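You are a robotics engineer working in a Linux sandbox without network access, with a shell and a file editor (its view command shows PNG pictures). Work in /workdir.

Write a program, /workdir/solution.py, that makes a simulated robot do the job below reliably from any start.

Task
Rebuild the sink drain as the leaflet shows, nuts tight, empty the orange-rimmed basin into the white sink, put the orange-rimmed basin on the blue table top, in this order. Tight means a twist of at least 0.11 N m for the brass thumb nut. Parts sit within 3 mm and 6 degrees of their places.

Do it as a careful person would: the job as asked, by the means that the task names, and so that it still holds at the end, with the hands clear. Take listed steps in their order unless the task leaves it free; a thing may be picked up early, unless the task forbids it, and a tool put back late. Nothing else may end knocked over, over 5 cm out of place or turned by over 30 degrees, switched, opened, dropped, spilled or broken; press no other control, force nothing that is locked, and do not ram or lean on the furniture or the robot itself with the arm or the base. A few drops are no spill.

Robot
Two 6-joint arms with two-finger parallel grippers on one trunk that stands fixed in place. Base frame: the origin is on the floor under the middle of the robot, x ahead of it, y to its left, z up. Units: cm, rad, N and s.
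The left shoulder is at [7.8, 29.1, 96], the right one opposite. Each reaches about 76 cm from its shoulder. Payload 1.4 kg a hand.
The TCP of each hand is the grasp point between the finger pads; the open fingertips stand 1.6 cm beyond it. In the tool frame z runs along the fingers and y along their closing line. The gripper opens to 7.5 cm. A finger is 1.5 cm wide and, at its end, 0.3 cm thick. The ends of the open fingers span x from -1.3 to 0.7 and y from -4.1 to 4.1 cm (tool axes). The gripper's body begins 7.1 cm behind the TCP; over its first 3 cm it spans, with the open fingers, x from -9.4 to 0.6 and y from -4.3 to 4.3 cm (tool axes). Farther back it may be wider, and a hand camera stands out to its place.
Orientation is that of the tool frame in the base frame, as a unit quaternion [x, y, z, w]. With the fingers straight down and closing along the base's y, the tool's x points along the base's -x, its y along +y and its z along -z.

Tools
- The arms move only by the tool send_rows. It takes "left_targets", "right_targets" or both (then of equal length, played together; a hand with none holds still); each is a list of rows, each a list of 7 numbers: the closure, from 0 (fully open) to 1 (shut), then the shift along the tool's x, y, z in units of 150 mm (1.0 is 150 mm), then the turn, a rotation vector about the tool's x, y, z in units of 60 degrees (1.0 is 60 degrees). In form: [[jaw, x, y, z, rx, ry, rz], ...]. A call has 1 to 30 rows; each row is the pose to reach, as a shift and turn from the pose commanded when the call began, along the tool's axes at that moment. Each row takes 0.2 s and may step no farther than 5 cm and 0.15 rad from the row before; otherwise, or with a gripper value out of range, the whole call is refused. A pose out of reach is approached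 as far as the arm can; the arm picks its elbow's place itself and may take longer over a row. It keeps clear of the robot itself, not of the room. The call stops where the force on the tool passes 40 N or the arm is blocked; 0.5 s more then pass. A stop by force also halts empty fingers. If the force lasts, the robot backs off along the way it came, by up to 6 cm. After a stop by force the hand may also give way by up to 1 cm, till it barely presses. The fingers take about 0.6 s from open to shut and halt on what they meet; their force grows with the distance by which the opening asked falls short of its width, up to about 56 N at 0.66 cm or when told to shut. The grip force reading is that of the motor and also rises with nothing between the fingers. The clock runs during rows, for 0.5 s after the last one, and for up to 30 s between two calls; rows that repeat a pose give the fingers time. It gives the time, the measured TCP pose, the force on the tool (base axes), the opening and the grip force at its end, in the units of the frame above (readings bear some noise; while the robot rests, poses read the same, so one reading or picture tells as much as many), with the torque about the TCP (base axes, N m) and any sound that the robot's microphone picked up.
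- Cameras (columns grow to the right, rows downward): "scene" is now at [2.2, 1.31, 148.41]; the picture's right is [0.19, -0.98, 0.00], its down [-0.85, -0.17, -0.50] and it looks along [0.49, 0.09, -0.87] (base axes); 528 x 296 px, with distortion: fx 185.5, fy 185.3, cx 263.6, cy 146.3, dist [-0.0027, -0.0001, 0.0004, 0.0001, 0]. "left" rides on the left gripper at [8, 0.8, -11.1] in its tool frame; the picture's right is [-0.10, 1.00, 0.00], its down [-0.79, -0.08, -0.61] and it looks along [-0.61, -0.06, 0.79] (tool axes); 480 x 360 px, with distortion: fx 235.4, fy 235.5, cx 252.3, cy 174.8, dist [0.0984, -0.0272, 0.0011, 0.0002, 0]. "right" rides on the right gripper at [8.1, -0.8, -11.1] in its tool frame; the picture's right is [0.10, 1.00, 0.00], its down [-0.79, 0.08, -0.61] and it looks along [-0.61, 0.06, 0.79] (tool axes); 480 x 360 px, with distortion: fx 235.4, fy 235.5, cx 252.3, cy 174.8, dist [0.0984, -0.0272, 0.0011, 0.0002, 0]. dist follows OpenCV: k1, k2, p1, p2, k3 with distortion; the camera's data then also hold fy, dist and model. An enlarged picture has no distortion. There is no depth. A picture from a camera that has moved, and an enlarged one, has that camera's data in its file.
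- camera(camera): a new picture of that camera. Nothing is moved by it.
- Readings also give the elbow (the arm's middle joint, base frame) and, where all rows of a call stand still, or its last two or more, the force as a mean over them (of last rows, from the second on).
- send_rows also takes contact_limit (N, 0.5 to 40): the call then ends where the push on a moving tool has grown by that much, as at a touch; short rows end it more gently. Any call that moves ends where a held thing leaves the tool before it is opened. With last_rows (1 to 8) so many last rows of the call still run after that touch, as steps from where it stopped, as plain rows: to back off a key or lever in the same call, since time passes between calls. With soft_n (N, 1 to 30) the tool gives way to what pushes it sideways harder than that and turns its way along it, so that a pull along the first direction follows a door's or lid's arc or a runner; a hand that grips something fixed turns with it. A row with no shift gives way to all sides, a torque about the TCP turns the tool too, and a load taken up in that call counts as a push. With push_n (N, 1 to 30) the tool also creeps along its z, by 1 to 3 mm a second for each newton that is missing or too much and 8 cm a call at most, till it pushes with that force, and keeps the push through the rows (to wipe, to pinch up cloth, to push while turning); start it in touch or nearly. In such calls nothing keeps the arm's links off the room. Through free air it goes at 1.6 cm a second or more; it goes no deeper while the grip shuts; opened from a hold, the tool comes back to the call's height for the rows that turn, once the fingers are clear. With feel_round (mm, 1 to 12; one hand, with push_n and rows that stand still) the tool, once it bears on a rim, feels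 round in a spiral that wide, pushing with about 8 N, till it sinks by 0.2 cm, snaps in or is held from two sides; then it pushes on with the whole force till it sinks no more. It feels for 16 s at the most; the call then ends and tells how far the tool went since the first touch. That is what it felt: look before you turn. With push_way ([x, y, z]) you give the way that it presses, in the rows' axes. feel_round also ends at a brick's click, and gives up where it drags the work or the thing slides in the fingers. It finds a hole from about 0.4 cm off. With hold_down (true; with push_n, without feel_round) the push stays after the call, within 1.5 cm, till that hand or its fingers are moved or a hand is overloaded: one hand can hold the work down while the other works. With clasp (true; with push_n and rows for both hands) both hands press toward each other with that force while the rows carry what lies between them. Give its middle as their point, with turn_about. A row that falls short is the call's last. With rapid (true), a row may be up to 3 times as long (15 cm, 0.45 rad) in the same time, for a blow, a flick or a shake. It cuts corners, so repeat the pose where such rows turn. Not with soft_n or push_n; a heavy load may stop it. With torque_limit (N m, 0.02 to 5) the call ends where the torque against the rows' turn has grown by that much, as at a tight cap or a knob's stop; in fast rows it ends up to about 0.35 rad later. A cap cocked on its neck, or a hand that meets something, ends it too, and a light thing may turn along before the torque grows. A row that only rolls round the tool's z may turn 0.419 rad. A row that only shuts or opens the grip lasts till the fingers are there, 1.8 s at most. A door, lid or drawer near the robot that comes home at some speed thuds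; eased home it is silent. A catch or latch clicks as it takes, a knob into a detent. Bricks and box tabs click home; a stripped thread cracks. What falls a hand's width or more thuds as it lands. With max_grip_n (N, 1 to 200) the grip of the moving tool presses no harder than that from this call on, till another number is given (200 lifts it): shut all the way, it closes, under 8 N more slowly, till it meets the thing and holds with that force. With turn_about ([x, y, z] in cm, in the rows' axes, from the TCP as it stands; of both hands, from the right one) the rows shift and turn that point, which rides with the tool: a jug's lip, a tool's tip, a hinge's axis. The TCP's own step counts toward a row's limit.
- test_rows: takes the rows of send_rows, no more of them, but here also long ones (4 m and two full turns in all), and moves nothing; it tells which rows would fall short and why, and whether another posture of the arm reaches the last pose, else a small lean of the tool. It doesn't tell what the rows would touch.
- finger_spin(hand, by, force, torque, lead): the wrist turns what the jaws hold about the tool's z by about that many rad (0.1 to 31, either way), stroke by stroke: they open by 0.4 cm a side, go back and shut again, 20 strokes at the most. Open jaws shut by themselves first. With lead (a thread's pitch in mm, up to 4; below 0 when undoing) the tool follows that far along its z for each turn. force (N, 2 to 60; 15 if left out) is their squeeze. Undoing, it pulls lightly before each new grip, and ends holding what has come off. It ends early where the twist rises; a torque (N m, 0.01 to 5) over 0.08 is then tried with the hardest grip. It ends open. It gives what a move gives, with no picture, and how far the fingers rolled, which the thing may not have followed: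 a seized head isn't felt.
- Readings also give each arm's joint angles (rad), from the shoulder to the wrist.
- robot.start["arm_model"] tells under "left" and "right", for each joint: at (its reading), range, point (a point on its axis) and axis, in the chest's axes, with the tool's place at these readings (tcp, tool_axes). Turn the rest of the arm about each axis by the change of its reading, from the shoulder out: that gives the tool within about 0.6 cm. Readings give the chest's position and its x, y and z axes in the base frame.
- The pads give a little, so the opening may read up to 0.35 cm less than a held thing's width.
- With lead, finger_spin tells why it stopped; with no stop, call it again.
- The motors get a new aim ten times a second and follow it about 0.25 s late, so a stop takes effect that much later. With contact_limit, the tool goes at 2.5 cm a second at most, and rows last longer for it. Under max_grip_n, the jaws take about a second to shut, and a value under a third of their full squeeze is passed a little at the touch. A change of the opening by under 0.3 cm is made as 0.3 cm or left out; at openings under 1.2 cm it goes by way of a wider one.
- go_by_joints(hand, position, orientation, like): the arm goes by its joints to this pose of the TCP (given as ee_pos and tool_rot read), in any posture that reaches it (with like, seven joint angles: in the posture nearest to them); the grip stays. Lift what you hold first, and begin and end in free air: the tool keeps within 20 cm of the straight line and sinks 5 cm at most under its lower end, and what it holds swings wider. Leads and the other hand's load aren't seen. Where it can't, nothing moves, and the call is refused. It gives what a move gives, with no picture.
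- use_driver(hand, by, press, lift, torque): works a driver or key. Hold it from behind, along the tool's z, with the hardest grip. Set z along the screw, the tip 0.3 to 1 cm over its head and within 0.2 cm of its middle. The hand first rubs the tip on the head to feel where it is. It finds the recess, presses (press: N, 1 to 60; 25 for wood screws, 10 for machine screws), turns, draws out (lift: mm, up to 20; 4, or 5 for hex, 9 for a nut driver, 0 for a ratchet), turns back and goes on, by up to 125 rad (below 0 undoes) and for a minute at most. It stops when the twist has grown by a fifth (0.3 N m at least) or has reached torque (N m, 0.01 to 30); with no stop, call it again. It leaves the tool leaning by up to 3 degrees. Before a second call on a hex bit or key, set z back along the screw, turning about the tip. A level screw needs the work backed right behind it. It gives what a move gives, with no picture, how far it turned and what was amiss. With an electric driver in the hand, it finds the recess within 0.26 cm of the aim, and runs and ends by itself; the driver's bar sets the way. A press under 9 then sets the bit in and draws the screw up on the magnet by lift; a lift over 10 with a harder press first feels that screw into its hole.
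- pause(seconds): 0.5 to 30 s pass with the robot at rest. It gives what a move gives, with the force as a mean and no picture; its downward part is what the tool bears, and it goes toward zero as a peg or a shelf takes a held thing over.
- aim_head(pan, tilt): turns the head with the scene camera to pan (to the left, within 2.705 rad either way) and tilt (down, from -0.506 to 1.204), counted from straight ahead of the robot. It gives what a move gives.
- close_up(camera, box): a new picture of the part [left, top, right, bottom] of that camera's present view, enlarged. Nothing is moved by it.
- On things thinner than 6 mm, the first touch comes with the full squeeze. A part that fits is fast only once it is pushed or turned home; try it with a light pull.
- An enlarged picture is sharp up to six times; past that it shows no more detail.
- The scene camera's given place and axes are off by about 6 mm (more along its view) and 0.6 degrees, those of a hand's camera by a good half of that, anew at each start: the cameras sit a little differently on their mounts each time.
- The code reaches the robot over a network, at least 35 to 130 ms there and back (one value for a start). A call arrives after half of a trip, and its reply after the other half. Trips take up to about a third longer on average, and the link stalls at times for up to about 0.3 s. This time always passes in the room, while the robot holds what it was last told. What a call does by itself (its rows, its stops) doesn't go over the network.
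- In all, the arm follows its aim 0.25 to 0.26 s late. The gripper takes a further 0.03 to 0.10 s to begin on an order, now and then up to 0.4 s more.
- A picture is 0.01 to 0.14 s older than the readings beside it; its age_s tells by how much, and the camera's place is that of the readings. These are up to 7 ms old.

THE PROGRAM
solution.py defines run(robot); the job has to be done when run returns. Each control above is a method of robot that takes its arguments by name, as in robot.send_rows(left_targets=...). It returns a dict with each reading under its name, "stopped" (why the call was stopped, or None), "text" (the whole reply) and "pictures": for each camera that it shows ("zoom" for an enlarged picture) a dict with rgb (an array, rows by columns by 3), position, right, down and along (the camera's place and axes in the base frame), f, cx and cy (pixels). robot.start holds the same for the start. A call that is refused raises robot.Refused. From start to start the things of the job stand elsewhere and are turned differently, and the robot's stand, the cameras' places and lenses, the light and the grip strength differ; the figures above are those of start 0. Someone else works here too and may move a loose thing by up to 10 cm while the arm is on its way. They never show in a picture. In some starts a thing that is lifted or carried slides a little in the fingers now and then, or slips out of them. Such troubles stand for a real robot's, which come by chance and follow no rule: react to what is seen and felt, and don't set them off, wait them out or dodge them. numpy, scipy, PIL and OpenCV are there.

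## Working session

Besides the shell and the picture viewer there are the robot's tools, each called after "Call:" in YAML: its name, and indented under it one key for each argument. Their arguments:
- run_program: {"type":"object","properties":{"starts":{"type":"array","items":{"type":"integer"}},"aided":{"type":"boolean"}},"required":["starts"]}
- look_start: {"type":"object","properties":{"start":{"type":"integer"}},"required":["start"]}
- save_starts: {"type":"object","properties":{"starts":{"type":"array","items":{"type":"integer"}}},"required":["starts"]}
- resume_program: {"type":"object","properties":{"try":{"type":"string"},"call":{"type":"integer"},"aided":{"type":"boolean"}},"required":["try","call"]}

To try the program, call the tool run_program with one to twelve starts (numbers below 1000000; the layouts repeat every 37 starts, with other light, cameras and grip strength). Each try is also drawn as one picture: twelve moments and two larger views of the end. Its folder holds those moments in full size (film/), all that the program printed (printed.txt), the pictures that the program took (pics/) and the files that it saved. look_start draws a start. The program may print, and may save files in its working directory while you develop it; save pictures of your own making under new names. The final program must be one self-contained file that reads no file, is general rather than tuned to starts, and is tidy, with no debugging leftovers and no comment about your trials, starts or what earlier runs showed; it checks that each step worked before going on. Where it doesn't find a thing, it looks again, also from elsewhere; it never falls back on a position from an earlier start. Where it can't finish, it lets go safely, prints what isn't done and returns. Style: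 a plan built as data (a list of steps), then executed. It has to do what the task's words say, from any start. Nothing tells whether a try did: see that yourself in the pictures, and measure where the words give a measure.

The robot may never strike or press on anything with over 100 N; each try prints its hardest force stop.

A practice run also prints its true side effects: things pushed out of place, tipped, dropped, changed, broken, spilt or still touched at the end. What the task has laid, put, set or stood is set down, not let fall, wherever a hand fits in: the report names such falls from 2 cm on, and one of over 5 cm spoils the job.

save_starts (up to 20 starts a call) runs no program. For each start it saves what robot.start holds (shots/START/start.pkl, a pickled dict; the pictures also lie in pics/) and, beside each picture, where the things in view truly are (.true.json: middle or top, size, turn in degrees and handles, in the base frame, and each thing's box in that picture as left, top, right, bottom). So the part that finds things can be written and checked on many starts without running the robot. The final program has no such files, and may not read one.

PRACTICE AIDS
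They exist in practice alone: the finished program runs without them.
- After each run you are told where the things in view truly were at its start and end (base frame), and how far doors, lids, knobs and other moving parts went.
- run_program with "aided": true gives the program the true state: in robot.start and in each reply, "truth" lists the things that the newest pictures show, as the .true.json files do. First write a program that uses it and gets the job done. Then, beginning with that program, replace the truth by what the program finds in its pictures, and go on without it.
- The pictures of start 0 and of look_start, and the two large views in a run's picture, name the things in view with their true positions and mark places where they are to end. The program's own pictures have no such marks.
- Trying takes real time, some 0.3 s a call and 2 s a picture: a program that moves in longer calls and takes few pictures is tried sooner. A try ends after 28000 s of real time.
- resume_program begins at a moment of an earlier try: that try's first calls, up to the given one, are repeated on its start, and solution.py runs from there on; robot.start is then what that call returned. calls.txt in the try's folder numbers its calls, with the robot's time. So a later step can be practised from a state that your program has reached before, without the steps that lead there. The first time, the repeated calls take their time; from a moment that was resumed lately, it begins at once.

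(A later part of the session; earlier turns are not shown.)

```bash
cd /workdir/dev; sed -n 1,420p src/e_parts.py
```

```text
# ------------------------------------------------------------------ choosing grips

LEANS = np.r_[-0.35, -0.25, -0.15, np.arange(-0.05, 0.71, 0.05)]
TURNS = np.arange(-1.6, 1.61, 0.2)      # of the hand's heading, from the line of the arm
NEVER = 1000.0


def shown(hand, kind, pose, foot):
    """How far a part lies beyond what the chest hides from the hand's camera at a pose."""
    return past_chest(pose(hand.mount.p), foot) - PARTS[kind].radius


def strain(site, hand, kind, pose, foot):
    """How awkward it is to have the hand at this pose on a part; NEVER if it cannot be there."""
    room = hand.room(pose)
    if room > 0.02:
        room = min(room, hand.room(pose.shifted(UP * (PARTS[kind].height + 2.5))))
    if room <= 0.02:
        return NEVER
    gap = max(PARTS[kind].free_gap, PARTS[kind].grip_gap)
    clear = min(site.clearance(pose, gap, but=foot), site.wrist_clearance(hand, pose))
    if clear < -0.1:
        return NEVER
    eye = pose(hand.mount.p) + UP
    sight = foot + np.linspace(0.15, 0.8, 8)[:, None] * (eye - foot)
    turned = wrap(heading_of(pose) - hand.bearing(foot))
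    again = sum(ramp(abs(wrap(heading_of(pose) - heading_of(past))), 0.8, 0.0)
                for past in hand.failed if level_distance(past.p, foot) < 6.0)
    hidden = 0.6 * ramp(site.off_parts(sight, but=foot), 1.5, -0.5) + ramp(shown(hand, kind, pose, foot), 2.5, 1.5)
    tight = 1.5 * ramp(room, 0.25, 0.02) ** 2 + 2.0 * ramp(clear, 2.0, -0.1) ** 2
    return float(tight + hidden + again + 0.15 * turned ** 2)


def at_studs(site, pose, gap):
    """How awkward it is to have the fingers so near to the drain's studs."""
    return 3.0 * ramp(site.bore_clearance(pose, gap)[1], 0.6, -0.2)


def holding(held, foot, heading):
    """The hand's pose that has a held part upright at a place."""
    R = swing(FINGERS_DOWN @ held.axis, UP) @ FINGERS_DOWN
    R = rot_z(heading - heading_of(Pose(R=R))) @ R
    return Pose(foot - R @ held.p, R)


def headings_at(hand, kind, held, foot, keyed):
    """The headings that a part may be set down with; the grate's holes must meet the studs."""
    if not (keyed and kind == "grate"):
        return hand.bearing(foot) + TURNS
    turned = wrap(np.pi / 2 - (holding(held, foot, 0.0) @ held).yaw - hand.bearing(foot), np.pi)
    return hand.bearing(foot) + np.array([turned, turned - np.copysign(np.pi, turned)])


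def way_in(site, hand, kind, held, target):
    """The best way to put a part in as it is held: its strain, the heading, and the height to let go at."""
    part, best = PARTS[kind], (NEVER, 0.0, 0.0)
    gap = part.grip_gap - 0.45 if part.hollow else 2.4 if kind == "ball" else part.free_gap
    level, least = holding(held, target, hand.bearing(target)), 0.3 if part.back else -0.05
    drop = next((d for d in np.arange(0.1, part.drop + 0.01, 0.1)
                 if site.bore_clearance(level.shifted(UP * (part.seat + d)), gap)[0] > least), None)
    if drop is None:
        return best
    drop = max(drop, 3.0) if kind == "ball" else drop
    for heading in headings_at(hand, kind, held, target, True):
        pose = holding(held, target + UP * (part.seat + drop), heading)
        cost = strain(site, hand, kind, pose, target) + 0.3 * drop
        if cost < best[0] and hand.room(pose.shifted(UP * (3.5 - part.seat - drop))) > 0.02:
            best = min(best, (cost + at_studs(site, pose, gap), heading, part.seat + drop))
    return best


def ball_holds(held):
    """A ball is the same at any lean of the fingers."""
    centre = held(BALL_RADIUS * UP)
    return [Pose(centre, hand_axes(0.0, lean).T) @ Pose(-BALL_RADIUS * UP) for lean in LEANS[4:]]


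def best_grip(site, hand, kind, place, target):
    """The best grip on a part, with which it can be put in if a target is given: its strain, heading and lean."""
    best = (NEVER, 0.0, 0.0)
    for lean in sorted(LEANS, key=lambda lean: abs(lean - 0.35)):
        awkward, onward = 4.0 * (lean - 0.35) ** 2, None
        for heading in hand.bearing(place.p) + TURNS:
            pose = place.with_yaw(0.0) @ grip_pose(kind, heading, lean)
            cost = awkward + strain(site, hand, kind, pose, place.p)
            if cost < best[0] and level_distance(place.p, site.drain) < 7.0:
                cost += at_studs(site, pose, PARTS[kind].free_gap)
            if cost < best[0] and target is not None and kind != "ball":
                if onward is None or kind == "grate":
                    onward = way_in(site, hand, kind, pose.inverse() @ place, target)[0]
                cost += onward
            if cost < best[0]:
                best = (cost, heading, lean)
    return best


def best_hand(site, kind, place, target=None):
    """The hand that grips a part best, and that grip; None if neither can."""
    grips = [(best_grip(site, hand, kind, place, target), hand) for hand in site.hands.values()]
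    grip, hand = min(grips, key=lambda choice: choice[0][0])
    return (hand, grip) if grip[0] < NEVER else None


# ------------------------------------------------------------------ taking a part

def askew(site, kind, foot):
    """Whether a part lies down in the bore, where the fingers can get into it."""
    return PARTS[kind].hollow and level_distance(foot, site.drain) < 1.5 and foot[2] < FLOOR_Z - 0.8


def spot_near(view, kind, foot, reach):
    """Where the picture has a part's colour, within reach of where its foot is thought to be."""
    places = grid(foot[:2] - 12, foot[:2] + 12, foot[2], 0.2)
    spot, score = best_patch(places, patch_scores(view, kind, places) * (level_distance(places, foot) < reach))
    return spot if score > 0.4 else foot


def sight_part(site, hand, kind, place, spread):
    """The pose of a part that stands near a place, from the hand's camera; None if it is not there."""
    part = PARTS[kind]
    if askew(site, kind, place.p):
        return Pose(sight_drain(site, hand, hand.look(drum(site.drain, 6.0, 1.5)), site.drain) + (part.seat + 0.3) * UP)
    view = hand.look(drum(place.p, part.radius + 0.5 + 3 * spread, part.height))
    guess = Pose(spot_near(view, kind, place.p, 3.5), place.R) if spread > 0.5 else place
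    others = [drum_solid(Pose(foot), PARTS[other].radius, PARTS[other].height)
              for other, foot in site.loose if level_distance(foot, place.p) > part.radius + 1.5]
    fits = (fit(view, kind, guess, min(spread, most), tilt, lambda points: ~hidden_by(others, view.camera.p, points))
            for most, tilt in ((0.5, 0.03), (1.0, 0.03), (0.5, 0.2)))
    found = next((one for one in fits if one.good(0.45 if kind in ("ring", "ball") or spread < 0.5 else 0.6)), None)
    if found is None or spread > 0.5 and true_tilt(view, kind, found.pose) > 0:
        return None
    if kind != "grate":
        return found.pose
    holes = find_holes(view, found.pose)
    return None if holes is None else found.pose.with_yaw(holes)


def sight_held(hand, view):
    """Bring up to date how the part sits in the hand.  True if the picture shows it."""
    still, slid = (fit(view, hand.load, view.tool @ hand.held, spread, 1e-3 if hand.load == "ball" else tilt)
                   for spread, tilt in ((0.08, 0.012), (0.5, 0.15)))
    found = slid if slid.support > still.support + 0.15 else still
    if found.good(0.4):
        holes = find_holes(view, found.pose) if hand.load == "grate" else None
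        hand.held = view.tool.inverse() @ (found.pose if holes is None else found.pose.with_yaw(holes))
    return found.good(0.4)


def across(hand, point):
    """The direction in which the arm's first joint moves a point outward."""
    return hand.side * rot_z(hand.bearing(point))[:, 1]


def come_over(site, kind, index, target):
    """Choose a hand and a grip, and bring that hand over a loose part.  Gives them and the part's pose."""
    part, place = PARTS[kind], Pose(site.loose[index][1])
    for _ in range(3):
        choice = best_hand(site, kind, place, target) or best_hand(site, kind, place)
        if choice is None and too_far(place.p):
            draw_nearer(site, kind, index)
            raise Trouble("the %s stood too far away" % kind)
        if choice is None:
            raise Trouble("no hand can grip the %s" % kind)
        hand, (_, heading, lean) = choice
        hand.ask_gap(part.free_gap)
        pose = place.with_yaw(0.0) @ grip_pose(kind, heading, lean)
        pose = site.raised(hand, pose.shifted(across(hand, place.p)), max(place.p[2] + part.height, FLOOR_Z) + 3.2)
        while shown(hand, kind, pose, place.p) < 2.5:
            pose = pose.shifted([0.4, 0.0, 0.2])
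        site.travel(hand, pose)
        seen = sight_part(site, hand, kind, place, 1.0)
        if seen is None:
            if kind in HULLS:
                stand_up(site, kind, index)
            raise Trouble("the %s does not stand where it was seen" % kind)
        site.loose[index] = (kind, seen.p)
        pose = seen.with_yaw(0.0) @ grip_pose(kind, heading, lean)
        cost = strain(site, hand, kind, pose, seen.p)
        if kind == "grate" and abs(wrap(seen.yaw - place.yaw, np.pi)) > 0.1 or cost >= NEVER:
            place = Pose(seen.p, rot_z(seen.yaw))
            continue
        return hand, heading, lean, seen
    raise Trouble("no grip on the %s was found" % kind)


def take(site, kind, index, target):
    """Grip a loose part and lift it.  Gives the hand that has it."""
    part = PARTS[kind]
    hand, heading, lean, place = come_over(site, kind, index, target)

    def grip():
        level = Pose(place.p) if place.tilt < 0.08 else place.with_yaw(0.0)
        return level @ grip_pose(kind, heading, lean)

    top = max(part.height, FLOOR_Z - place.p[2]) - part.ends
    for height, slant in ((2.2, 0.6), (1.4, 0.35), (0.8, 0.15), (0.3, 0.0)):
        hand.creep(grip().shifted(UP * (top + height) + slant * across(hand, place.p)))
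        if height == 0.8 and shown(hand, kind, hand.goal, place.p) > 1.5:
            place = sight_part(site, hand, kind, place, 0.3)
            if place is None:
                raise Trouble("the %s is not where it was seen" % kind)
    for height in np.linspace(top + 0.3, -part.press, int((top + 2 * part.press) / 0.8) + 2)[1:]:
        miss = hand.creep(grip().shifted(UP * height), gain=(0.5, 0.5, 0.3))
    if miss[2] < -0.4 - part.press and not askew(site, kind, place.p):
        raise Trouble("the fingers did not get down to the %s" % kind)
    hand.load, hand.held = kind, hand.pose().inverse() @ place
    hand.held.p[1] = -0.5 * part.height * hand.held.axis[1]
    hand.set_gap(part.grip_gap, max_grip_n=200)
    if not hand.holds():
        raise Trouble("the fingers missed the %s" % kind)
    del site.loose[index]
    lift = max(2.0, FLOOR_Z + 2.0 - place.p[2]) * UP
    hand.move(grip().shifted(lift), 4.0, rest=1)
    if not hand.holds():
        raise Trouble("the %s slipped out of the fingers" % kind)
    sight_held(hand, hand.look(drum(place.p + lift - 0.4 * UP, part.radius + 1.2, part.height)))
    return hand


def free_part(hand):
    """Loosen the fingers, higher up if something is in their way."""
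    part, gaps = PARTS[hand.load], [PARTS[hand.load].free_gap]
    if hand.load == "ball":     # slowly, lest it be flicked away; in the cup the fingers shut again behind it
        gaps = [1.95, 2.35, 1.2 if hand.goal(TIP)[2] < FLOOR_Z - 1.0 else part.free_gap]
    for _ in range(3):
        for gap in gaps:
            hand.set_gap(gap)
        if not hand.holds():
            return
        hand.set_gap(part.grip_gap)
        hand.creep(hand.goal.shifted(0.5 * UP))
    raise Trouble("the fingers do not come free of the %s" % hand.load)


def let_go(site, hand, height):
    """Free the part and draw the fingers up to a height."""
    if hand.load is not None:
        free_part(hand)
    hand.load = None
    site.rise(hand, height)


def set_aside(site, hand, target=None):
    """Stand the held part on the sink's floor, where it can be gripped anew for putting it in."""
    kind, part = hand.load, PARTS[hand.load]
    choices = []
    for angle in np.radians([180, 150, 210, 120, 240, 90, 270, 65]):
        foot = site.drain + (FLANGE_RADIUS + 1.6 + part.radius) * rot_z(angle)[:, 0]
        body = drum(foot, part.radius, part.height)
        if min(site.off_furniture(body), site.off_parts(body) - 1.5) > 1.0:
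            cost, heading = min((strain(site, hand, kind, holding(hand.held, foot, h), foot), h)
                                for h in headings_at(hand, kind, hand.held, foot, False))
            if cost < NEVER:
                yaw = (holding(hand.held, foot, heading) @ hand.held).yaw
                onward = best_hand(site, kind, Pose(foot, rot_z(yaw)), target) if target is not None else None
                choices.append((cost + (20.0 if onward is None else onward[1][0]), heading, foot))
    if not choices:
        raise Trouble("there is no place to set the %s down" % kind)
    _, heading, foot = min(choices, key=lambda choice: choice[0])
    site.travel(hand, holding(hand.held, foot + 2.2 * UP + 0.6 * across(hand, foot), heading))
    sight_held(hand, hand.look(drum(foot + 2.2 * UP, part.radius + 1.8, part.height)))
    for height, slant, gain in ((1.4, 0.3, 0.5), (0.7, 0.1, 0.5), (0.25, 0.0, 0.3), (-0.15, 0.0, 0.0)):
        hand.creep(holding(hand.held, foot + height * UP + slant * across(hand, foot), heading), hand.held.p, gain)
    let_go(site, hand, FLOOR_Z + part.height + 3.0)
    site.loose.append((kind, foot))


# ------------------------------------------------------------------ drawing a far part nearer

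WITHIN_REACH = 58.0     # from an arm's root
SHUT_HAND = np.vstack([finger_points(0.0)[finger_points(0.0)[:, 2] < -1.0], BODY_POINTS * [1, 0.68, 1]])


def too_far(foot):
    return min(level_distance(foot, arm_root(side)) for side in SIDE.values()) > WITHIN_REACH


def free_way(site, hand, kind, foot):
    """How far, up to 12 cm, a part can slide toward an arm before it nears the sink's rim or another part."""
    def clear(length):
        spot = foot - length * rot_z(hand.bearing(foot))[:, 0]
        return min(SINK_INNER[0] - SINK_OUTER[0] - site.in_sink(spot), site.off_parts(spot[None])) - PARTS[kind].radius

    return next((length for length in np.arange(0, 12, 0.5) if clear(length + 0.5) < 1.0), 12.0)


def way_aside(site, hand, kind, foot, side):
    """How far a part must go to the left (side 1) or the right (-1) for its way toward an arm to be free."""
    way = side * rot_z(hand.bearing(foot))[:, 1]
    return next((d for d in np.arange(0, 9, 0.5) if free_way(site, hand, kind, foot + d * way) == 12), 9.0)


def laid_out(site, hand, tip, side, shift):
    """The hand on its side, its shut fingers' ends at a place and free for a shift; None if it cannot be so."""
    def margin(pose):
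        points = np.vstack([pose(SHUT_HAND) + share * shift for share in (0, 0.5, 1)])
        clear = min(site.off_furniture(points), site.off_ground(points), site.off_parts(points))
        return min(hand.room(pose), hand.room(pose.shifted(shift)), (clear - 0.3) / 10, 0.15)

    best = max((Pose(tip, hand_axes(hand.bearing(tip), lean) @ rot_z(1.4 * side)) @ Pose(-TIP)
                for lean in np.arange(0.7, 1.21, 0.025)), key=margin)
    return best if margin(best) > 0.04 else None


def next_stroke(site, hand, kind, foot, side):
    """How the fingers can move a part on: their first pose, their shift, and how far they are pressed down.

    Against its side they push it past what is in its way; hooked over its top they draw it toward the arm.
    """
    part, (out, left, _) = PARTS[kind], rot_z(hand.bearing(foot)).T
    aside, length = way_aside(site, hand, kind, foot, side), min(free_way(site, hand, kind, foot), 4.0)
    flank = foot + 0.55 * UP + 0.6 * out - (part.radius + 1.6) * side * left
    top = foot + (part.height + 0.3) * UP + (0.7 + (0.6 if kind == "grate" else part.radius)) * out
    strokes = [(flank, (aside + 2.2) * side * left, 0.0)] if aside > 0 else []
    strokes += [(top - short * out, -length * out, 1.2) for short in np.arange(0, 2, 0.15) if length > 0]
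    for tip, shift, press in strokes:
        pose = laid_out(site, hand, tip, side, shift)
        if pose is not None and kind != "ball":
            return pose, shift, press
    raise Trouble("no hand reaches the %s" % kind)


def sight_aslant(hand, kind, foot):
    """Where a part is for a low camera: by its edges if it stands upright, else by the middle of its colour."""
    view = hand.look(drum(foot, 5.0, 0.0))
    places = grid(foot[:2] - 7, foot[:2] + 7, foot[2] + PARTS[kind].height / 2, 0.1).reshape(-1, 3)
    weights = looks_like(kind, view.colours_at(places)) * view.sees(places)
    if weights.sum() < 100:
        raise Trouble("the %s is not where it was seen" % kind)
    spot = np.r_[weights @ places[:, :2] / weights.sum(), foot[2]]
    found = fit(view, kind, Pose(spot), 0.5, 0.03)
    return found.pose.p if found.good(0.8) else spot


def draw_nearer(site, kind, index):
    """Move a part that no hand can grip over the table, stroke by stroke, with the ends of the shut fingers."""
    hand, foot = site.hands["left"], site.loose.pop(index)[1]
    inward = -rot_z(hand.bearing(foot))[:, 0]
    side = min((1, -1), key=lambda side: way_aside(site, hand, kind, foot, side))
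    pose = next_stroke(site, hand, kind, foot + 1.5 * inward, side)[0]
    hand.ask_gap(0.0)
    site.travel(hand, pose.shifted(9.0 * inward + 4.5 * UP))
    try:
        for _ in range(16):
            hand.move(pose.shifted(2.0 * inward + 4.5 * UP), 5.0, rest=2)
            foot = sight_aslant(hand, kind, foot)
            if not too_far(foot):
                break
            pose, shift, press = next_stroke(site, hand, kind, foot, side)
            hand.move(pose.shifted(2.8 * UP), 5.0)
            for height in (2.0, 1.4, 0.9, 0.5):
                hand.creep(pose.shifted(height * UP))
            hand.follow([pose.shifted(way - press * UP) for way in (0.0, shift)], 2.0, rest=2)
            hand.move(pose.shifted(shift + 3.0 * UP), 4.0)
            foot = foot + shift / 2
    finally:
        site.loose.insert(index, (kind, foot))
        hand.follow([hand.goal.shifted(2.0 * UP), pose.shifted(9.0 * inward + 4.5 * UP)], 5.0)


# ------------------------------------------------------------------ standing a fallen part up

LEAN_RANGE = (-0.55, 0.72)        # of fingers whose ends are at the table
WAISTS = {"cup": 2.0, "funnel": 3.05, "nut": 0.7}       # how far from its foot a fallen part is gripped


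def resting(kind, R, spot):
    """The pose of a part so turned that rests on the ground, its middle over a spot."""
    return Pose(spot - R @ HULLS[kind].mean(0) * [1, 1, 0] - (HULLS[kind] @ R[2]).min() * UP, R)


def over_ground(pose, spot):
    return pose.shifted(UP * max(0.0, spot[2] + 0.1 - pose(finger_points(4.0))[:, 2].min()))


def sight_fallen(site, kind, spot, pointing):
    """The pose of a part that has fallen over near a spot, or None.

    Where its ends look alike, the one nearer to the given direction is taken for its top.
    """
    view = site.go_above(spot).look(drum(spot, PARTS[kind].radius + 4.0, PARTS[kind].height))
    spot = spot_near(view, kind, spot, 5.0)
    upright = fit(view, kind, Pose(spot), 0.5, 0.03)
    tilt = true_tilt(view, kind, upright.pose) if upright.good() else LYING[kind]
    if tilt != LYING[kind]:
        return resting(kind, rot_y(tilt), upright.pose.p) if tilt > 0 else None
    yaws = [pointing + yaw for yaw in np.arange(-3, 3, 0.4) if kind == "funnel" or abs(yaw) < 1.5]
    ways = [rot_z(yaw) @ rot_y(LYING[kind]) for yaw in yaws] + [rot_y(np.pi)]
    found = max((fit(view, kind, resting(kind, R, spot), 0.5, (0.15, 0.02)) for R in ways), key=lambda one: one.support)
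    return found.pose if found.good(0.5) else None


def turning_grips(hand, kind, place, spot):
    """Grips across a fallen part: the hand's pose, its lean, and the lean that brings the part nearest to upright."""
    pointing = np.arctan2(place.axis[1], place.axis[0])
    ways = [(pointing, place.tilt), (pointing + np.pi, -place.tilt)]
    if place.tilt > 2.5:
        ways = [(heading, tilt) for heading in hand.bearing(spot) + TURNS for tilt in (np.pi, -np.pi)]
    pads = TIP - min(0.9, 0.4 * PARTS[kind].radius) * np.array([0.4, 0.0, 1.0])
    return [(over_ground(Pose(place(WAISTS[kind] * UP), hand_axes(heading, lean)) @ Pose(-pads), spot),
             lean, np.clip(lean + tilt, *LEAN_RANGE))
            for heading, tilt in ways for lean in np.linspace(*LEAN_RANGE, 14)]


def turning_place(site, hand, name, lean):
    """A free spot on the table and a heading at which the hand can lean as asked, and far the other way too."""
    def cost(spot, heading):
        strains = [strain(site, hand, name, over_ground(Pose(spot, hand_axes(heading, one)) @ Pose(-TIP), spot), spot)
                   for one in (lean, *LEAN_RANGE)]
        return strains[0] + np.minimum(strains, 5.0).sum()

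    low = (max(30.0, site.drain[0] - TABLE_FRONT + 10.0), site.drain[1] + SINK_OUTER[1] + 7.0)
    spots = [spot for spot in grid(low, (48.0, site.drain[1] + TABLE_SIDE - 12.0), TABLE_Z, 3.0).reshape(-1, 3)
             if min(site.off_parts(spot[None]), site.off_furniture(spot[None])) > PARTS[name].radius + 3.0]
    return min(((cost(spot, heading), heading, spot) for spot in spots for heading in hand.bearing(spot) + TURNS[2::3]),
               key=lambda choice: choice[0], default=(NEVER, None, None))
```

```bash
cd /workdir/dev; sed -n 420,810p src/e_parts.py; cat src/g_plan.py; cat n1.py; cat th.py; cat fake.py
```

```text
def turn_over(site, kind, place, spot):
    """Grip a fallen part with the fingers leaning one way, and set it down with them leaning the other.

    Gives its pose as it is let go, and the spot under it.
    """
    hand, name = site.hands["left"], "fallen cup" if kind == "cup" else kind
    cost, grip, lean = min(((strain(site, hand, name, pose, spot) - 8.0 * abs(last - first), pose, last)
                            for pose, first, last in turning_grips(hand, kind, place, spot)),
                           key=lambda choice: choice[0])
    more, heading, goal = turning_place(site, hand, name, lean)
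    if max(cost, more) > NEVER / 2:
        raise Trouble("the fallen %s cannot be turned upright" % kind)
    size = 2 * PARTS[kind].radius
    hand.ask_gap(PARTS[name].free_gap)
    site.travel(hand, grip.shifted(UP * (size + 2.0) + 0.8 * across(hand, spot)))
    for height in np.linspace(size + 1.0, -0.15, int(size) + 4):
        slant = 0.2 * max(0.0, height - size / 2)
        hand.creep(grip.shifted(UP * height + slant * across(hand, spot)), gain=(0.5, 0.5, 0.3))
        if height == size + 1.0:
            seen = fit(hand.look(drum(spot, size / 2 + 2.0, size)), kind, place, 0.5, 0.02)
            if seen.good(0.5):
                grip, place = grip.shifted(seen.pose.p - place.p), seen.pose
    hand.load, hand.held = name, hand.pose().inverse() @ place
    hand.set_gap(PARTS[name].grip_gap, max_grip_n=200)
    try:
        hand.move(grip.shifted(2.5 * UP), 4.0)
        turned = resting(kind, hand_axes(heading, lean) @ hand.held.R, goal)
        site.travel(hand, over_ground(turned @ hand.held.inverse(), goal).shifted(2.5 * UP), 9.0)
        for height in (0.7, 0.6, 0.5, 0.4, 0.3):
            hand.creep(hand.goal.shifted(-height * UP), gain=(0.5, 0.5, 0.3))
    finally:
        hand.set_gap(PARTS[name].free_gap)
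        hand.load = None
        site.rise(hand, TABLE_Z + size + 2.0)
    return turned, goal


def stand_up(site, kind, index):
    """If a loose part lies on its side or stands on its head, turn it bit by bit till it is upright."""
    spot, pointing = site.loose[index][1], site.hands["left"].bearing(site.loose[index][1]) + np.pi
    for _ in range(6):
        place = sight_fallen(site, kind, spot, pointing)
        if place is None:
            return
        spot = np.r_[place(HULLS[kind].mean(0))[:2], spot[2]]
        del site.loose[index]
        turned, spot = turn_over(site, kind, place, spot)
        site.loose.insert(index, (kind, spot))
        pointing = np.arctan2(turned.axis[1], turned.axis[0])


# ------------------------------------------------------------------ putting a part in

def sight_drain(site, hand, view, drain):
    """Where the drain is for this picture, the arm's small errors being different in each posture."""
    solids = []
    if hand.load is not None:
        part = PARTS[hand.load]
        solids = [drum_solid(view.tool @ hand.held, part.radius + 0.1, part.height * (hand.load != "grate") + 0.4)]
    found = fit(view, "flange", Pose(drain), 0.3, 0.01, lambda points: ~hidden_by(solids, view.camera.p, points))
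    return found.pose.p if found.good(0.5, 0.3) and norm(found.pose.p - site.drain) < 1.2 else drain


# where a part that is caught on its way in is tried next: shifts from its place, x along the hand's heading
ASIDES = np.vstack([np.zeros(3), circle(0.27, n=6)[[3, 0, 4, 1, 2, 5]], circle(0.5, n=8)[[4, 0, 6, 2, 5, 1, 3, 7]]])


def lower_to(hand, pose_at, height, last):
    """Lower the held part from one height to another.  Gives the height at which it is caught before that, or None."""
    kind = hand.load
    while height > last + 0.01:
        height = max(last, height - (0.5 if height > PARTS[kind].entry - 0.4 else 1.0))
        miss = hand.creep(pose_at(height), hand.held.p, (0.5, 0.5, 0.3))
        if not hand.holds():
            raise Trouble("the %s slipped out of the fingers" % kind)
        if miss[2] < -0.45:
            return height - miss[2] if height - miss[2] > last + 0.6 or kind == "nut" else None
    return None


def lower_in(site, hand, offset, heading, last):
    """Bring the held part over its place and down to a height; where it is caught, lift it and try a little aside."""
    kind, part, drain, aside = hand.load, PARTS[hand.load], site.drain, ASIDES[0]

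    def pose_at(height, slant=0.0):
        turned = min(headings_at(hand, kind, hand.held, drain, True), key=lambda h: abs(h - heading))
        foot = drain + offset + rot_z(heading) @ aside + height * UP + slant * across(hand, drain)
        return holding(hand.held, foot, turned if kind == "grate" else heading)

    start, seen = max(part.entry, STUD_TOP - 0.6), False
    site.travel(hand, pose_at(start + 3.0, 1.0))
    for height, slant in ((2.3, 0.75), (1.7, 0.55), (1.2, 0.35), (0.8, 0.18), (0.45, 0.0)):
        hand.creep(pose_at(start + height, slant), hand.held.p)
        if height in (1.7, 0.8):
            body = drum(drain + offset + UP * (start + height), part.radius, part.height)
            view = hand.look(np.vstack([drum(drain, 6.0, 0.0), body]))
            seen |= sight_held(hand, view)
            drain = sight_drain(site, hand, view, drain)
    if not seen:
        raise Trouble("the %s is not seen in the fingers" % kind)
    caught = lower_to(hand, pose_at, start + 0.45, last)
    for aside in ASIDES[1:]:
        if caught is None:
            break
        hand.move(pose_at(caught + 1.6), 4.0)
        for height in (1.0, 0.6, 0.25):
            hand.creep(pose_at(caught + height), hand.held.p)
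        caught = lower_to(hand, pose_at, caught + 0.25, last)
    if caught is not None:
        site.rise(hand, pose_at(start + 2.0)(TIP)[2])
        raise Trouble("the %s does not go in" % kind)
    if kind == "ball":
        for gain in (0.6, 0.6, 0.0):
            hand.creep(pose_at(last), hand.held.p, (gain, gain, 0.0))


def in_sight(drain, steps, eye, points):
    """Which points the drain's steps do not hide."""
    seen = np.ones(len(points), bool)
    for radius, z in steps:
        share = (drain[2] + z - points[:, 2:]) / (eye[2] - points[:, 2:])
        seen &= (share[:, 0] <= 0) | (level_distance(points + share * (eye - points), drain) < radius - 0.05)
    return seen


def ball_in_cup(view, drain):
    """How far the ball lies from the drain's axis, by where the picture has its orange disc; None if nowhere."""
    middle = drain + (PARTS["ball"].seat + BALL_RADIUS) * UP
    places = grid(middle[:2] - 0.9, middle[:2] + 0.9, middle[2], 0.04).reshape(-1, 1, 3)
    out = BALL_RADIUS * circle(1.0, n=36) @ swing(UP, unit(view.camera.p - middle)).T
    seen = in_sight(drain, BORE + [CUP_MOUTH], view.camera.p, (places + out).reshape(-1, 3)).reshape(len(places), -1)
    inner, outer = (ramp(hue(view.colours_at(places + share * out))[0], -0.3, 0.5) for share in (0.82, 1.07))
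    scores = ((inner - outer) * seen).sum(1) / np.maximum(seen.sum(1), 18)
    weights = np.clip(scores - 0.9 * scores.max(), 0, None)
    return weights @ places[:, 0] / weights.sum() - middle if scores.max() > 0.28 else None


def sight_in_drain(site, hand, kind, offset):
    """A part's pose from its seat, if the hand's camera shows it in or on the drain; else None."""
    part = PARTS[kind]
    view = hand.look(drum(site.drain, 7.0, 1.5))
    drain = sight_drain(site, hand, view, site.drain)
    seat = drain + offset + part.seat * UP

    def fitted(guess, spread, tilt):
        return fit(view, kind, guess, spread, tilt, lambda points: in_sight(drain, BORE, view.camera.p, points))

    if kind == "ball":
        off = ball_in_cup(view, drain)
        if off is not None:
            return Pose(off)
    else:
        found = fitted(Pose(seat), 0.2, 0.04)
        if found.good(0.6, 0.15):
            return found.pose.shifted(-seat)
    places = grid(drain[:2] - 13, drain[:2] + 13, FLOOR_Z, 0.2)
    allowed = (level_distance(places, drain) < 7.5) & (level_distance(places, drain - offset) > 2.0)
    guesses = [seat + height * UP for height in np.linspace(0.6, part.entry - part.seat + 0.3, 3)]
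    guesses.append(best_patch(places, patch_scores(view, kind, places) * allowed)[0])
    rough = max((fitted(Pose(foot), 0.6, 0.25) for foot in guesses), key=lambda one: one.support * (one.seen > 0.3))
    found = max(rough, fitted(rough.pose, 0.3, 0.1), key=lambda one: one.support)
    return found.pose.shifted(-seat) if found.good() else None


def is_seated(kind, off):
    """Whether a pose from a part's seat is as near as a picture can tell."""
    return (off is not None and off.tilt < (0.09 if kind in ("ring", "nut") else 0.05)
            and (-0.75 if kind == "nut" else -0.25) < off.p[2] < 0.65
            and level_distance(off.p, 0.0) < (1.0 if kind == "ball" else 0.5))


def look_into_drain(site, kind, offset):
    """A part's pose from its seat, seen from another side too if need be; None if it is not there."""
    seat, off = site.drain + offset + PARTS[kind].seat * UP, None
    if kind == "ball":
        return sight_in_drain(site, site.go_above(seat), kind, offset)
    hand = site.hands["left" if seat[1] > 0 else "right"]
    for way in ((0.0, 1.0, 23.0), (0.6 * hand.side, 0.95, 23.0)):
        if not is_seated(kind, off) and site.go_to_see(hand, seat, *way):
            off = sight_in_drain(site, hand, kind, offset) or off
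    return off


def seat_held(site, hand, offset, regrip):
    """Put the held part in and check how it sits, or set it aside for another grip."""
    kind, target = hand.load, site.drain + offset
    holds = ball_holds(hand.held) if kind == "ball" else [hand.held]
    (cost, heading, last), held = min(((way_in(site, hand, kind, h, target), h) for h in holds), key=lambda way: way[0])
    if cost >= NEVER or regrip:
        set_aside(site, hand, target)
        raise Trouble("the %s needs another grip" % kind)
    hand.held = held
    lower_in(site, hand, offset, heading, last)
    let_go(site, hand, FLOOR_Z + 6.0)
    if kind != "ball" and not is_seated(kind, sight_in_drain(site, hand, kind, offset)):
        raise Trouble("the %s is not seated" % kind)


def take_up(site, kind, offset, doubt):
    """Get a part into a hand, and give that hand; None if the part, being in doubt, is found to be seated."""
    site.survey()
    off = look_into_drain(site, kind, offset) if doubt and site.misses(kind) else None
    if is_seated(kind, off):
        return None
    if off is not None and kind in ("funnel", "sieve") and level_distance(off.p, 0.0) < 1.2 and off.p[2] < 1.8:
        nudge_in(site, kind, off)
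        raise Trouble("the %s hangs in the drain" % kind)
    if off is not None:
        site.loose.append((kind, site.drain + offset + PARTS[kind].seat * UP + off.p))
    if not any(other == kind for other, _ in site.loose):
        site.search(kind)
    choices = [(too_far(foot), level_distance(foot, site.drain), k)
               for k, (other, foot) in enumerate(site.loose) if other == kind]
    if not choices:
        raise Trouble("the %s was not found" % kind)
    index = min(choices)[-1]
    if askew(site, kind, site.loose[index][1]):
        set_aside(site, take(site, kind, index, None), site.drain + offset)
        index = len(site.loose) - 1
    return take(site, kind, index, site.drain + offset)


def put_in(site, kind, offset=MIDDLE, finish=None):
    """Fetch a part, seat it at an offset from the drain's middle and finish the work on it; try again if need be."""
    hand, tries = None, 0
    for one in site.hands.values():
        one.failed = []
    for failures in range(7):
        try:
            if hand is None:
                hand, tries = take_up(site, kind, offset, failures > 0), 0
            if hand is not None:
                tries += 1
                seat_held(site, hand, offset, tries > 2)
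            if finish is not None:
                finish(site, offset)
            return site.fitted.append(kind)
        except Trouble as trouble:
            if failures == 6:
                raise
            print("Going at it again, as %s." % trouble)
            hand = None
            for one in site.hands.values():
                one.failed.append(one.goal)
                if one.holds():
                    hand = one
                else:
                    let_go(site, one, one.goal(TIP)[2] + 2.0 * (one.goal(TIP)[2] < 82))


# ------------------------------------------------------------------ nudging a part in the drain

def on_top(top, heading, aside, height=0.0):
    """The shut fingers' pose on a point, swung so that their ends move aside more than what is above them."""
    pose = Pose(top + 0.3 * UP + 0.1 * rot_z(heading)[:, 0], hand_axes(heading, 0.35)) @ Pose(-TIP)
    return pose.turned(turn(np.cross(aside, UP) / 4.8), top + 5.1 * UP).shifted(height * UP)


def rub(site, kind, spot, begin, end):
    """Press the shut fingers lightly on a spot of a part, given from the drain, and draw them across it."""
    drain = site.drain

    def cost(hand, heading):
        return (max(strain(site, hand, kind, on_top(drain + spot, heading, aside, height), drain)
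                    for aside, height in ((begin, 0.0), (end, 0.0), (begin, 5.0)))
                + at_studs(site, on_top(drain + spot, heading, begin), 0.0) + 0.01 * norm(hand.goal.p - drain))

    hand, heading = min(((hand, heading) for hand in site.hands.values() for heading in hand.bearing(drain) + TURNS),
                        key=lambda choice: cost(*choice))
    if cost(hand, heading) >= NEVER:
        raise Trouble("no hand reaches the %s in the drain" % kind)
    hand.ask_gap(0.0)
    site.travel(hand, on_top(drain + spot, heading, begin, 7.6).shifted(0.8 * across(hand, drain)))
    for height, slant in ((6.8, 0.55), (6.0, 0.35), (5.0, 0.15), (4.0, 0), (3.0, 0), (2.0, 0), (1.2, 0), (0.55, 0)):
        hand.creep(on_top(drain + spot, heading, begin, height).shifted(slant * across(hand, drain)))
        if height == 6.0:
            drain = sight_drain(site, hand, hand.look(drum(drain, 6.0, 1.5)), drain)
    free_lag = hand.lag.copy()
    for aside in [begin] * 2 + list(np.linspace(begin, end, int(norm(end - begin) / 0.25) + 2)) + [end]:
        height = hand.pose()(TIP)[2] - on_top(drain + spot, heading, aside)(TIP)[2]
        hand.creep(on_top(drain + spot, heading, aside, max(height - 0.22, -0.6)), gain=(0.3, 0.3, 0.0))
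    hand.lag += 0.6 * (free_lag - hand.lag)     # the press bends the arm outward, and it springs back
    for lift in (0.3, 0.9):
        hand.creep(on_top(drain + spot, heading, end, height + lift), gain=(0.3, 0.3, 0.0))
    site.rise(hand, FLOOR_Z + 4.0)


def nudge_in(site, kind, off):
    """Draw a part that hangs on the bore's mouth toward the middle, by its high side."""
    part = PARTS[kind]
    high = unit((off.p - part.radius * off.axis) * [1, 1, 0])
    spot = off.with_yaw(0.0)((part.radius - 0.7) * high + part.height * UP) + part.seat * UP
    rub(site, kind, spot, 0.3 * high, -0.6 * high)


def roll_ball(site, off):
    """Roll the ball to the cup's middle under the fingers' ends, which must go twice as far."""
    way = -unit(off)
    rub(site, "ball", (PARTS["ball"].seat + 2 * BALL_RADIUS) * UP,
        -way * min(norm(off), 0.55), way * min(max(norm(off), 2 * norm(off) - 0.55), 0.6))


def centre_ball(site, offset):
    """The ball rolls about in the cup as it lands: see where it lies, and roll it to the middle."""
    for tries_left in range(8, -1, -1):
        off = look_into_drain(site, "ball", offset)
        if not is_seated("ball", off):
            raise Trouble("the ball is not seen in the cup")
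        if norm(off.p) < np.interp(tries_left, (0, 5), (0.27, 0.15)):
            return
        if tries_left:
            roll_ball(site, off.p)
    print("The ball lies in the cup, but %.0f mm off its middle." % (10 * norm(off.p)))


# ------------------------------------------------------------------ tightening a nut

PITCH, THREAD_TURNS = 0.08, 6
NUT_GRIP = 26.0         # N; the fingers then slip on the nut long before its thread can strip
NUT_TORQUE = 0.2        # N m


def best_stroke(site, foot):
    """The hand, lean and headings of the widest clockwise stroke about a stud."""
    best = (0.0,)
    for hand in site.hands.values():
        for lean in (0.3, 0.22, 0.38, 0.14, 0.46):
            run = []
            for heading in hand.bearing(foot) + np.arange(1.4, -1.41, -0.1):
                pose = grip_pose("nut", heading, lean).shifted(foot)
                free = hand.room(pose) > 0.08 and site.clearance(pose, 3.2) > 1.2
                run = run + [heading] if free else []
                merit = 0.1 * len(run) - 2 * abs(lean - 0.3) + 0.3 * (hand.name == "left")
                if len(run) > 5 and merit > best[0]:
                    best = (merit, hand, lean, run)
    if len(best) == 1:
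        raise Trouble("no hand can turn the nut")
    return best[1:]


def run_down(hand, pose_at, headings):
    """Turn the nut between the fingers, stroke by stroke, till it resists the given torque again and again.

    A fingertip that brushes the flange stops a stroke too, but only at one heading.  So the stroke after
    a stop begins past that heading, and more stops are asked for as long as some thread should be left.
    """
    turns, stops = 0.0, 0
    while stops < (2 if turns > THREAD_TURNS else 4):
        if turns > THREAD_TURNS + 4:
            raise Trouble("the nut does not get tight")
        now = heading_of(hand.goal)
        onward = [heading for heading in headings if heading < now - 0.2]
        stroke = onward if stops and len(onward) > 14 else headings
        poses = [pose_at(heading, -min(0.3, PITCH * turns)) for heading in stroke]
        hand.ask_gap(PARTS["nut"].free_gap)
        back = [pose for pose, heading in zip(poses, stroke) if heading > now][::-1]
        hand.follow([hand.goal] + (back or poses[:1]), 12.0)
        hand.creep(poses[0])
        hand.ask_gap(0.0)
        whole = hand.follow(poses, 12.0, max_grip_n=NUT_GRIP, torque_limit=NUT_TORQUE)
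        if not 1.3 < hand.gap < 2.0:
            raise Trouble("the nut is not between the fingers")
        swept = stroke[0] - heading_of(hand.pose())
        turns += swept / (2 * np.pi)
        stops = 0 if whole else 1 if swept > 1.3 else stops + 1


def tighten(site, offset):
    """Bring a hand down over the nut on a stud, and turn it tight."""
    part, drain = PARTS["nut"], site.drain
    hand, lean, headings = best_stroke(site, drain + offset - 0.3 * UP)
    middle = headings[len(headings) // 2]

    def pose_at(heading, height, slant=0.0):
        foot = drain + offset + UP * (part.seat + height) + slant * across(hand, drain)
        return grip_pose("nut", heading, lean).shifted(foot)

    hand.ask_gap(part.free_gap)
    site.travel(hand, pose_at(middle, 3.4, 0.8))
    for height, slant in ((2.5, 0.5), (1.8, 0.25), (1.2, 0.1), (0.6, 0.0), (0.0, 0.0)):
        miss = hand.creep(pose_at(middle, height, slant))
        if height == 1.8:
            drain = sight_drain(site, hand, hand.look(drum(drain, 6.0, 1.5)), drain)
    try:
        if miss[2] < -0.6:
            raise Trouble("the fingers did not get down to the nut")
        run_down(hand, pose_at, headings)
    finally:
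        hand.set_gap(part.free_gap, max_grip_n=200)
        site.rise(hand, FLOOR_Z + 6.0)


# ------------------------------------------------------------------ the plan

def clear_hands(site):
    for hand in site.hands.values():
        site.park(hand)


PLAN = [
    ("find the drain", find_drain, ()),
    ("calibrate the right arm", calibrate, ("right",)),
    ("calibrate the left arm", calibrate, ("left",)),
    ("put in the trap cup", put_in, ("cup",)),
    ("put in the float ball and centre it", put_in, ("ball", MIDDLE, centre_ball)),
    ("put in the seal ring", put_in, ("ring",)),
    ("put in the dip funnel", put_in, ("funnel",)),
    ("put in the hair sieve", put_in, ("sieve",)),
    ("put on the grate", put_in, ("grate",)),
    ("put on the first nut and tighten it", put_in, ("nut", STUDS[0], tighten)),
    ("put on the second nut and tighten it", put_in, ("nut", STUDS[1], tighten)),
    ("empty the basin into the sink", empty_basin, ()),
    ("put the basin on the table top", put_basin_down, ()),
    ("take the hands away", clear_hands, ()),
]


def give_up(site):
    """Set down whatever is held, and take the hands away."""
    for hand in site.hands.values():
        try:
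            if hand.name == "right":
                set_basin_down(site)
            if hand.holds():
                set_aside(site, hand)
            hand.load = None
            site.park(hand)
        except Trouble as trouble:
            print("The %s hand is not clear: %s." % (hand.name, trouble))


def run(robot):
    site = Site(robot)
    for done, (_, step, arguments) in enumerate(PLAN):
        try:
            step(site, *arguments)
        except Exception as trouble:        # whatever it is, the hands must not stay as they are
            give_up(site)
            print("Stopped, as %s.  Not done: %s." % (trouble, "; ".join(name for name, *_ in PLAN[done:])))
            return
from th import *
from prog import *
R=Run('066.133')
site=site_at(R,'9') if '9' in R.check else site_at(R,9)
site.drain=np.array([41.9,0,67.]); site.loose=[]
h=site.hands['left']
import sys
foot=np.array([float(sys.argv[1]),float(sys.argv[2]),74.])
print('errors',h.errors[:9].round(2),'bearing',h.bearing(foot))
heads=np.arange(-3.0,3.01,0.2)
print('      '+' '.join('%5.1f'%x for x in heads))
for what in ('joint','body'):
  print(what)
  for lean in np.arange(-0.9,0.71,0.1):
    row=[]
    for hd in heads:
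        pose=grip_pose('nut',hd,lean).shifted(foot); q=h.joints_for(pose)
        j=joint_room(q)
        row.append('%5.2f'%j if what=='joint' and j>-0.2 else '%5.1f'%body_clearance(forward(1,q)) if j>0 else '    .')
    print('%5.1f '%lean+' '.join(row))
from ana import *
import prog
def thaw(x, link, memo):
    if isinstance(x, tuple):
        if x[0] == '@link': return link
        if x[0] == '@ref': return memo[x[1]]
        if x[0] == '@tuple': return tuple(thaw(v, link, memo) for v in x[1])
        o = memo[x[1]] = object.__new__(getattr(prog,x[2])); o.__dict__.update({k: thaw(v, link, memo) for k, v in x[3].items()}); return o
    if isinstance(x, dict): return {k: thaw(v, link, memo) for k, v in x.items()}
    if isinstance(x, list): return [thaw(v, link, memo) for v in x]
    return x
class L:
    def picture(s,*a): return s.pic
def site_at(R,name):
    c=R.check[name]; l=L(); l.first=c['first']; l.last=c['last']; return thaw(c['site'],l,{})
def truth_at(R,i):
    return {t['name'].split()[-1]:t for t in R.calls[i][2].get('truth',[])}
from th import *
class Fake:
    """ideal kinematic link: records the joint path"""
    def __init__(s,site):
        s.site=site; s.first=site.link.first; s.last=dict(site.link.last); s.path=[]
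        site.link=s
        for h in site.hands.values(): h.link=s
    def call(s,ctl,**a):
        for n,h in s.site.hands.items():
            rows=a.get(n+'_targets')
            if not rows: continue
            prev=h.command
            for r in rows:
                P=h.command@Pose(np.array(r[1:4])*15,turn(np.array(r[4:])*np.pi/3))
                for p in prev.steps_to(P,1.0,0.05):
                    q=inverse(h.side,p)
                    if q is not None: s.path.append((n,q,h.load))
                prev=P
            s.last[n+'_ee_pos']=P.p; s.last[n+'_tool_rot']=Rotation.from_matrix(P.R).as_quat()
            if q is not None: s.last[n+'_joint angles']=np.insert(q,2,0)
            s.last[n+'_finger_gap']=FULL_GAP*(1-rows[-1][0])
        s.last.update(stopped=None,text=''); return s.last
    def worst(s):
        site=s.site; w=[99,99,99]
        for n,q,load in s.path:
            h=site.hands[n]; pts=wrist_points(h.side,q)+h.errors[6:9]; T=h.true_pose(q)
            w=np.minimum(w,[site.off_tap(pts),site.before_leaflet(pts).min(),site.off_tap(T(HAND_POINTS))])
        s.path=[]; return w
```

```bash
cd /workdir/dev; cat t21.py; cat s4.py s8.py wrap.py build.sh; grep -n "LEANS\|CHEST\|body_clearance" src/*.py | grep -v "^src/a_base"
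```

```text
def run(robot):
    out = []
    try:
        site = Site(robot); find_drain(site); calibrate(site, 'left'); checkpoint('cal', site)
        h = site.hands['left']
        print('drain', site.drain, 'errors', h.errors[:9], 'loose', [(k, p.round(1)) for k, p in site.loose if k == 'nut'])
        site.loose = [x for x in site.loose if x[0] != 'nut']
        site.search('nut'); checkpoint('seen', site)
        print('found', [(k, p.round(2)) for k, p in site.loose if k == 'nut'])
        site.go_to_see(h, np.array([19., 32, 74]), -0.2, 1.3, 24.0)
        foot = min((p for k, p in site.loose if k == 'nut'), key=lambda p: p[0])
        seen = sight_part(site, h, 'nut', Pose(foot), 1.0)
        if seen is not None:
            print('sighted', seen.p, 'reading tip', h.reading_for(grip_pose('nut', 0.15, -0.35).shifted(seen.p))(TIP))
        h.set_gap(3.2, rows=3)
        for hd in (0.15, -0.3, 0.6):
            h.follow(h.way_to(Pose([27, 32, 88], hand_axes(hd, -0.2)) @ Pose(-TIP)), 20.0)
            for lean in (-0.25, -0.35, -0.5):
                for z in (74.6, 77.0, 79.5):
                    xs = np.r_[24, 21, np.arange(19.5, 14.5, -0.2)]
                    poses = [Pose([x, 31.8, z], hand_axes(hd, lean)) @ Pose(-TIP) for x in xs]
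                    rows = [[h.closure] + np.r_[s.p / 15, turn_of(s.R) * 3 / np.pi].tolist() for s in (h.command.inverse() @ p for p in poses)]
                    try: t = robot.test_rows(left_targets=rows)['text']
                    except robot.Refused as e: t = 'REFUSED %s' % e
                    out.append((hd, lean, z, t))
    finally:
        pickle.dump(out, open('probe.pkl', 'wb')); dump()
_clear = clear_hands
def clear_hands(site):
    _clear(site); site.enlarged(drum(site.drain, 25.0, 10.0))
PLAN[-1] = (PLAN[-1][0], clear_hands, ())
logged('draw_nearer', True); logged('next_stroke'); logged('sight_aslant')
SITE = [None]
_dn = draw_nearer
def draw_nearer(site, *a):
    SITE[0] = site
    try: return _dn(site, *a)
    finally: SITE[0] = None
_f2 = Hand.follow
def follow2(self, poses, speed=12.0, rest=0, **o):
    r = _f2(self, poses, speed, rest, **o)
    if SITE[0] is not None and speed == 2.0:
        say('DRAG', r, 'tip', self.pose()(TIP), 'want', poses[-1](TIP), 'F', self.force, tt())
        self.look(drum(self.pose()(TIP), 3.0, 2.0))
    return r
Hand.follow = follow2

# ---- logging wrappers
def short(x):
    if isinstance(x, Site): return ''
    if isinstance(x, Hand): return x.name[0].upper()
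    if isinstance(x, View): return 'p%s' % x.index
    if isinstance(x, Pose): return 'P%s t%.2f' % (x.p, x.tilt)
    if isinstance(x, float): return '%.2f' % x
    if isinstance(x, (tuple, list)): return '(' + ' '.join(short(v) for v in x[:6]) + ')'
    if callable(x): return 'f'
    return str(x)
CUR = ['']
def tt():
    t = truth(None) if CALLS else {}
    return ' '.join('%s%s y%s t%s' % (n, np.array(t[n]['centre']), t[n]['yaw'], t[n]['tilt']) for n in t if n.rstrip('2') == CUR[0])
def logged(name, before=False):
    f = globals()[name]
    def g(*a, **k):
        if before: say('>', name, *[short(x) for x in a])
        t = time.process_time(); r = f(*a, **k); t = time.process_time() - t
        say('<', name, *([] if before else [short(x) for x in a]), '=', short(r), '(%.1fs)' % t if t > 1 else '', tt())
        return r
    globals()[name] = g
for _n in 'roll_ball nudge_in take lower_in let_go set_aside lower_to grip_basin set_basin_down'.split(): logged(_n, True)
for _n in 'best_hand sight_part sight_drain sight_in_drain best_stroke plan_pour find_basin find_studs find_holes'.split(): logged(_n)
def _tinit(self, *a):
    Exception.__init__(self, *a); say('TROUBLE', *a, tt())
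Trouble.__init__ = _tinit
def method(cls, name, text):
    f = getattr(cls, name)
    def g(self, *a, **k):
        r = f(self, *a, **k); say(name, text(self, r, *a), tt()); return r
    setattr(cls, name, g)
def heldtxt(h): return '' if h.load is None else 'held %s ax%s' % ((h.pose() @ h.held).p, np.degrees((h.pose() @ h.held).axis[:2]).round(1))
method(Hand, 'creep', lambda h, r, *a: '%s tip %s miss %s F %s gap %.2f %s' % (h.name[0], h.pose()(TIP), r, h.force.round(0), h.gap, heldtxt(h)))
_carry = carry
def carry(site, poses, *a):
    r = _carry(site, poses, *a); h = site.hands['right']; want = poses[-1] @ h.held.inverse()
    say('carry', r, 'n%d miss %s %.3f lag %.1f F %s gap %.2f w %.1f %s' % (len(poses), want.p - h.pose().p, norm(turn_of(want.R @ h.pose().R.T)), norm(h.command.p - h.reading().p), h.force.round(0), h.gap, site.water, heldtxt(h)), tt()); return r
method(Hand, 'set_gap', lambda h, r, *a: '%s %.2f -> %.2f %.0fN' % (h.name[0], a[0], h.gap, h.grip_force))
method(Hand, 'calibrate', lambda h, r, *a: '%s n%d %s %s' % (h.name[0], len(h.sightings), np.degrees(h.errors[:6]).round(1), h.errors[6:9]))
method(Hand, 'find_tips', lambda h, r, *a: '%s %s' % (r, h.tip_in_camera is not None and h.mount(h.tip_in_camera)))
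_sbh = sight_basin_held
def sight_basin_held(hand):
    try: _sbh(hand)
    finally: f = FITS[-1]; say('sight_basin_held sup %.2f seen %.2f swing %s tilt %.1f' % (f['support'], f['seen'], np.degrees(turn_of(rim_grip().R @ hand.held.R)).round(1), np.degrees((hand.pose() @ hand.held).tilt)), tt())
method(Site, 'survey', lambda s, r, *a: ' '.join('%s%s' % (k, p[:2].round(1)) for k, p in s.loose) + ' basin %s' % s.basin)
_sh = sight_held
def sight_held(hand, view):
    old = hand.held; r = _sh(hand, view); say('sight_held', r, 'p%s moved %s' % (view.index, hand.held.p - old.p), heldtxt(hand), 'yaw %.1f' % np.degrees((hand.pose() @ hand.held).yaw), tt()); return r
_follow = Hand.follow
def follow(self, poses, speed=12.0, rest=0, **o):
    r = _follow(self, poses, speed, rest, **o)
    if 'torque_limit' in o: say('stroke', r, 'heading %.2f gap %.2f grip %.0f T %s F %s z %.2f' % (heading_of(self.pose()), self.gap, self.grip_force, self.link.last[self.name + '_wrist_torque'], self.force.round(0), self.pose()(TIP)[2]), tt())
    return r
Hand.follow = follow
STEPS = None
BY_START = {}
EE = {0: (29.26, 16.11, 101.19), 1: (25.6, 47.2, 101.08), 2: (26.57, 45.55, 101.03), 3: (22.43, 49.99, 101.08), 4: (26.43, 46.28, 101.13), 5: (27.91, 43.58, 100.97), 6: (29.14, 16.3, 101.2), 7: (29.29, 16.16, 101.21), 8: (30.39, 13.89, 101.24), 9: (26.51, 6.74, 101.23), 10: (19.71, 52.44, 101.11), 11: (25.96, 46.25, 100.84), 12: (22.08, 49.94, 101.27), 13: (32.97, 31.69, 101.21), 14: (32.52, 22.45, 101.18), 15: (26.34, 45.67, 100.9), 16: (27.18, 44.62, 101.02), 17: (29.65, 15.38, 101.21), 18: (31.72, 23.6, 101.22), 19: (25.73, 9.0, 101.22)}
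STATE_NAME = None
def run(robot):
    try:
        site = Site(robot) if STATE is None else resumed(robot)
        steps = BY_START.get(min(EE, key=lambda k: norm(np.array(EE[k]) - robot.start['left_ee_pos'])), STEPS) if STATE is None else STEPS
        if isinstance(steps, tuple): steps, opts = steps; globals().update(opts)
        first = 0 if STATE is None else int(STATE_NAME)
        for k, (name, step, arguments) in enumerate(PLAN):
            if k < first or steps is not None and k not in steps: continue
            checkpoint(str(k), site); say('=====', name)
            CUR[0] = arguments[0] if step is put_in else 'basin' if 'basin' in name else ''
            try: step(site, *arguments)
            except Trouble as trouble:
                say('FAILED', name, trouble, loud=True); dump(); give_up(site); return
            dump()
        say('DONE', loud=True)
    except Exception:
        say(traceback.format_exc()[-900:], loud=True)
    finally: dump()
#!/bin/bash
# build.sh [extra files]: src/*.py + extras -> solution.py ; src only -> dev/prog.py (importable)
cd /workdir/dev; cat src/*.py > prog.py; cat prog.py "$@" > /workdir/solution.py; python3 -m py_compile /workdir/solution.py
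src/c_hand.py:72:        return min(room, (body_clearance(forward(self.side, q)) - 0.5) / 10)
src/d_site.py:90:        at_chest = (np.abs(points[:, :2]) < CHEST[:2] + 2.0).all(1)
src/d_site.py:91:        heights[at_chest] = np.maximum(heights[at_chest], CHEST[2] + 2.0)
src/e_parts.py:5:LEANS = np.r_[-0.35, -0.25, -0.15, np.arange(-0.05, 0.71, 0.05)]
src/e_parts.py:77:    return [Pose(centre, hand_axes(0.0, lean).T) @ Pose(-BALL_RADIUS * UP) for lean in LEANS[4:]]
src/e_parts.py:83:    for lean in sorted(LEANS, key=lambda lean: abs(lean - 0.35)):
src/f_basin.py:58:                (np.abs(shape) - CHEST).max(1).min(), shape[:, 0].min() - 12.0, body_clearance(tool),
src/f_basin.py:59:                body_clearance(forward(hand.side, command)),
```

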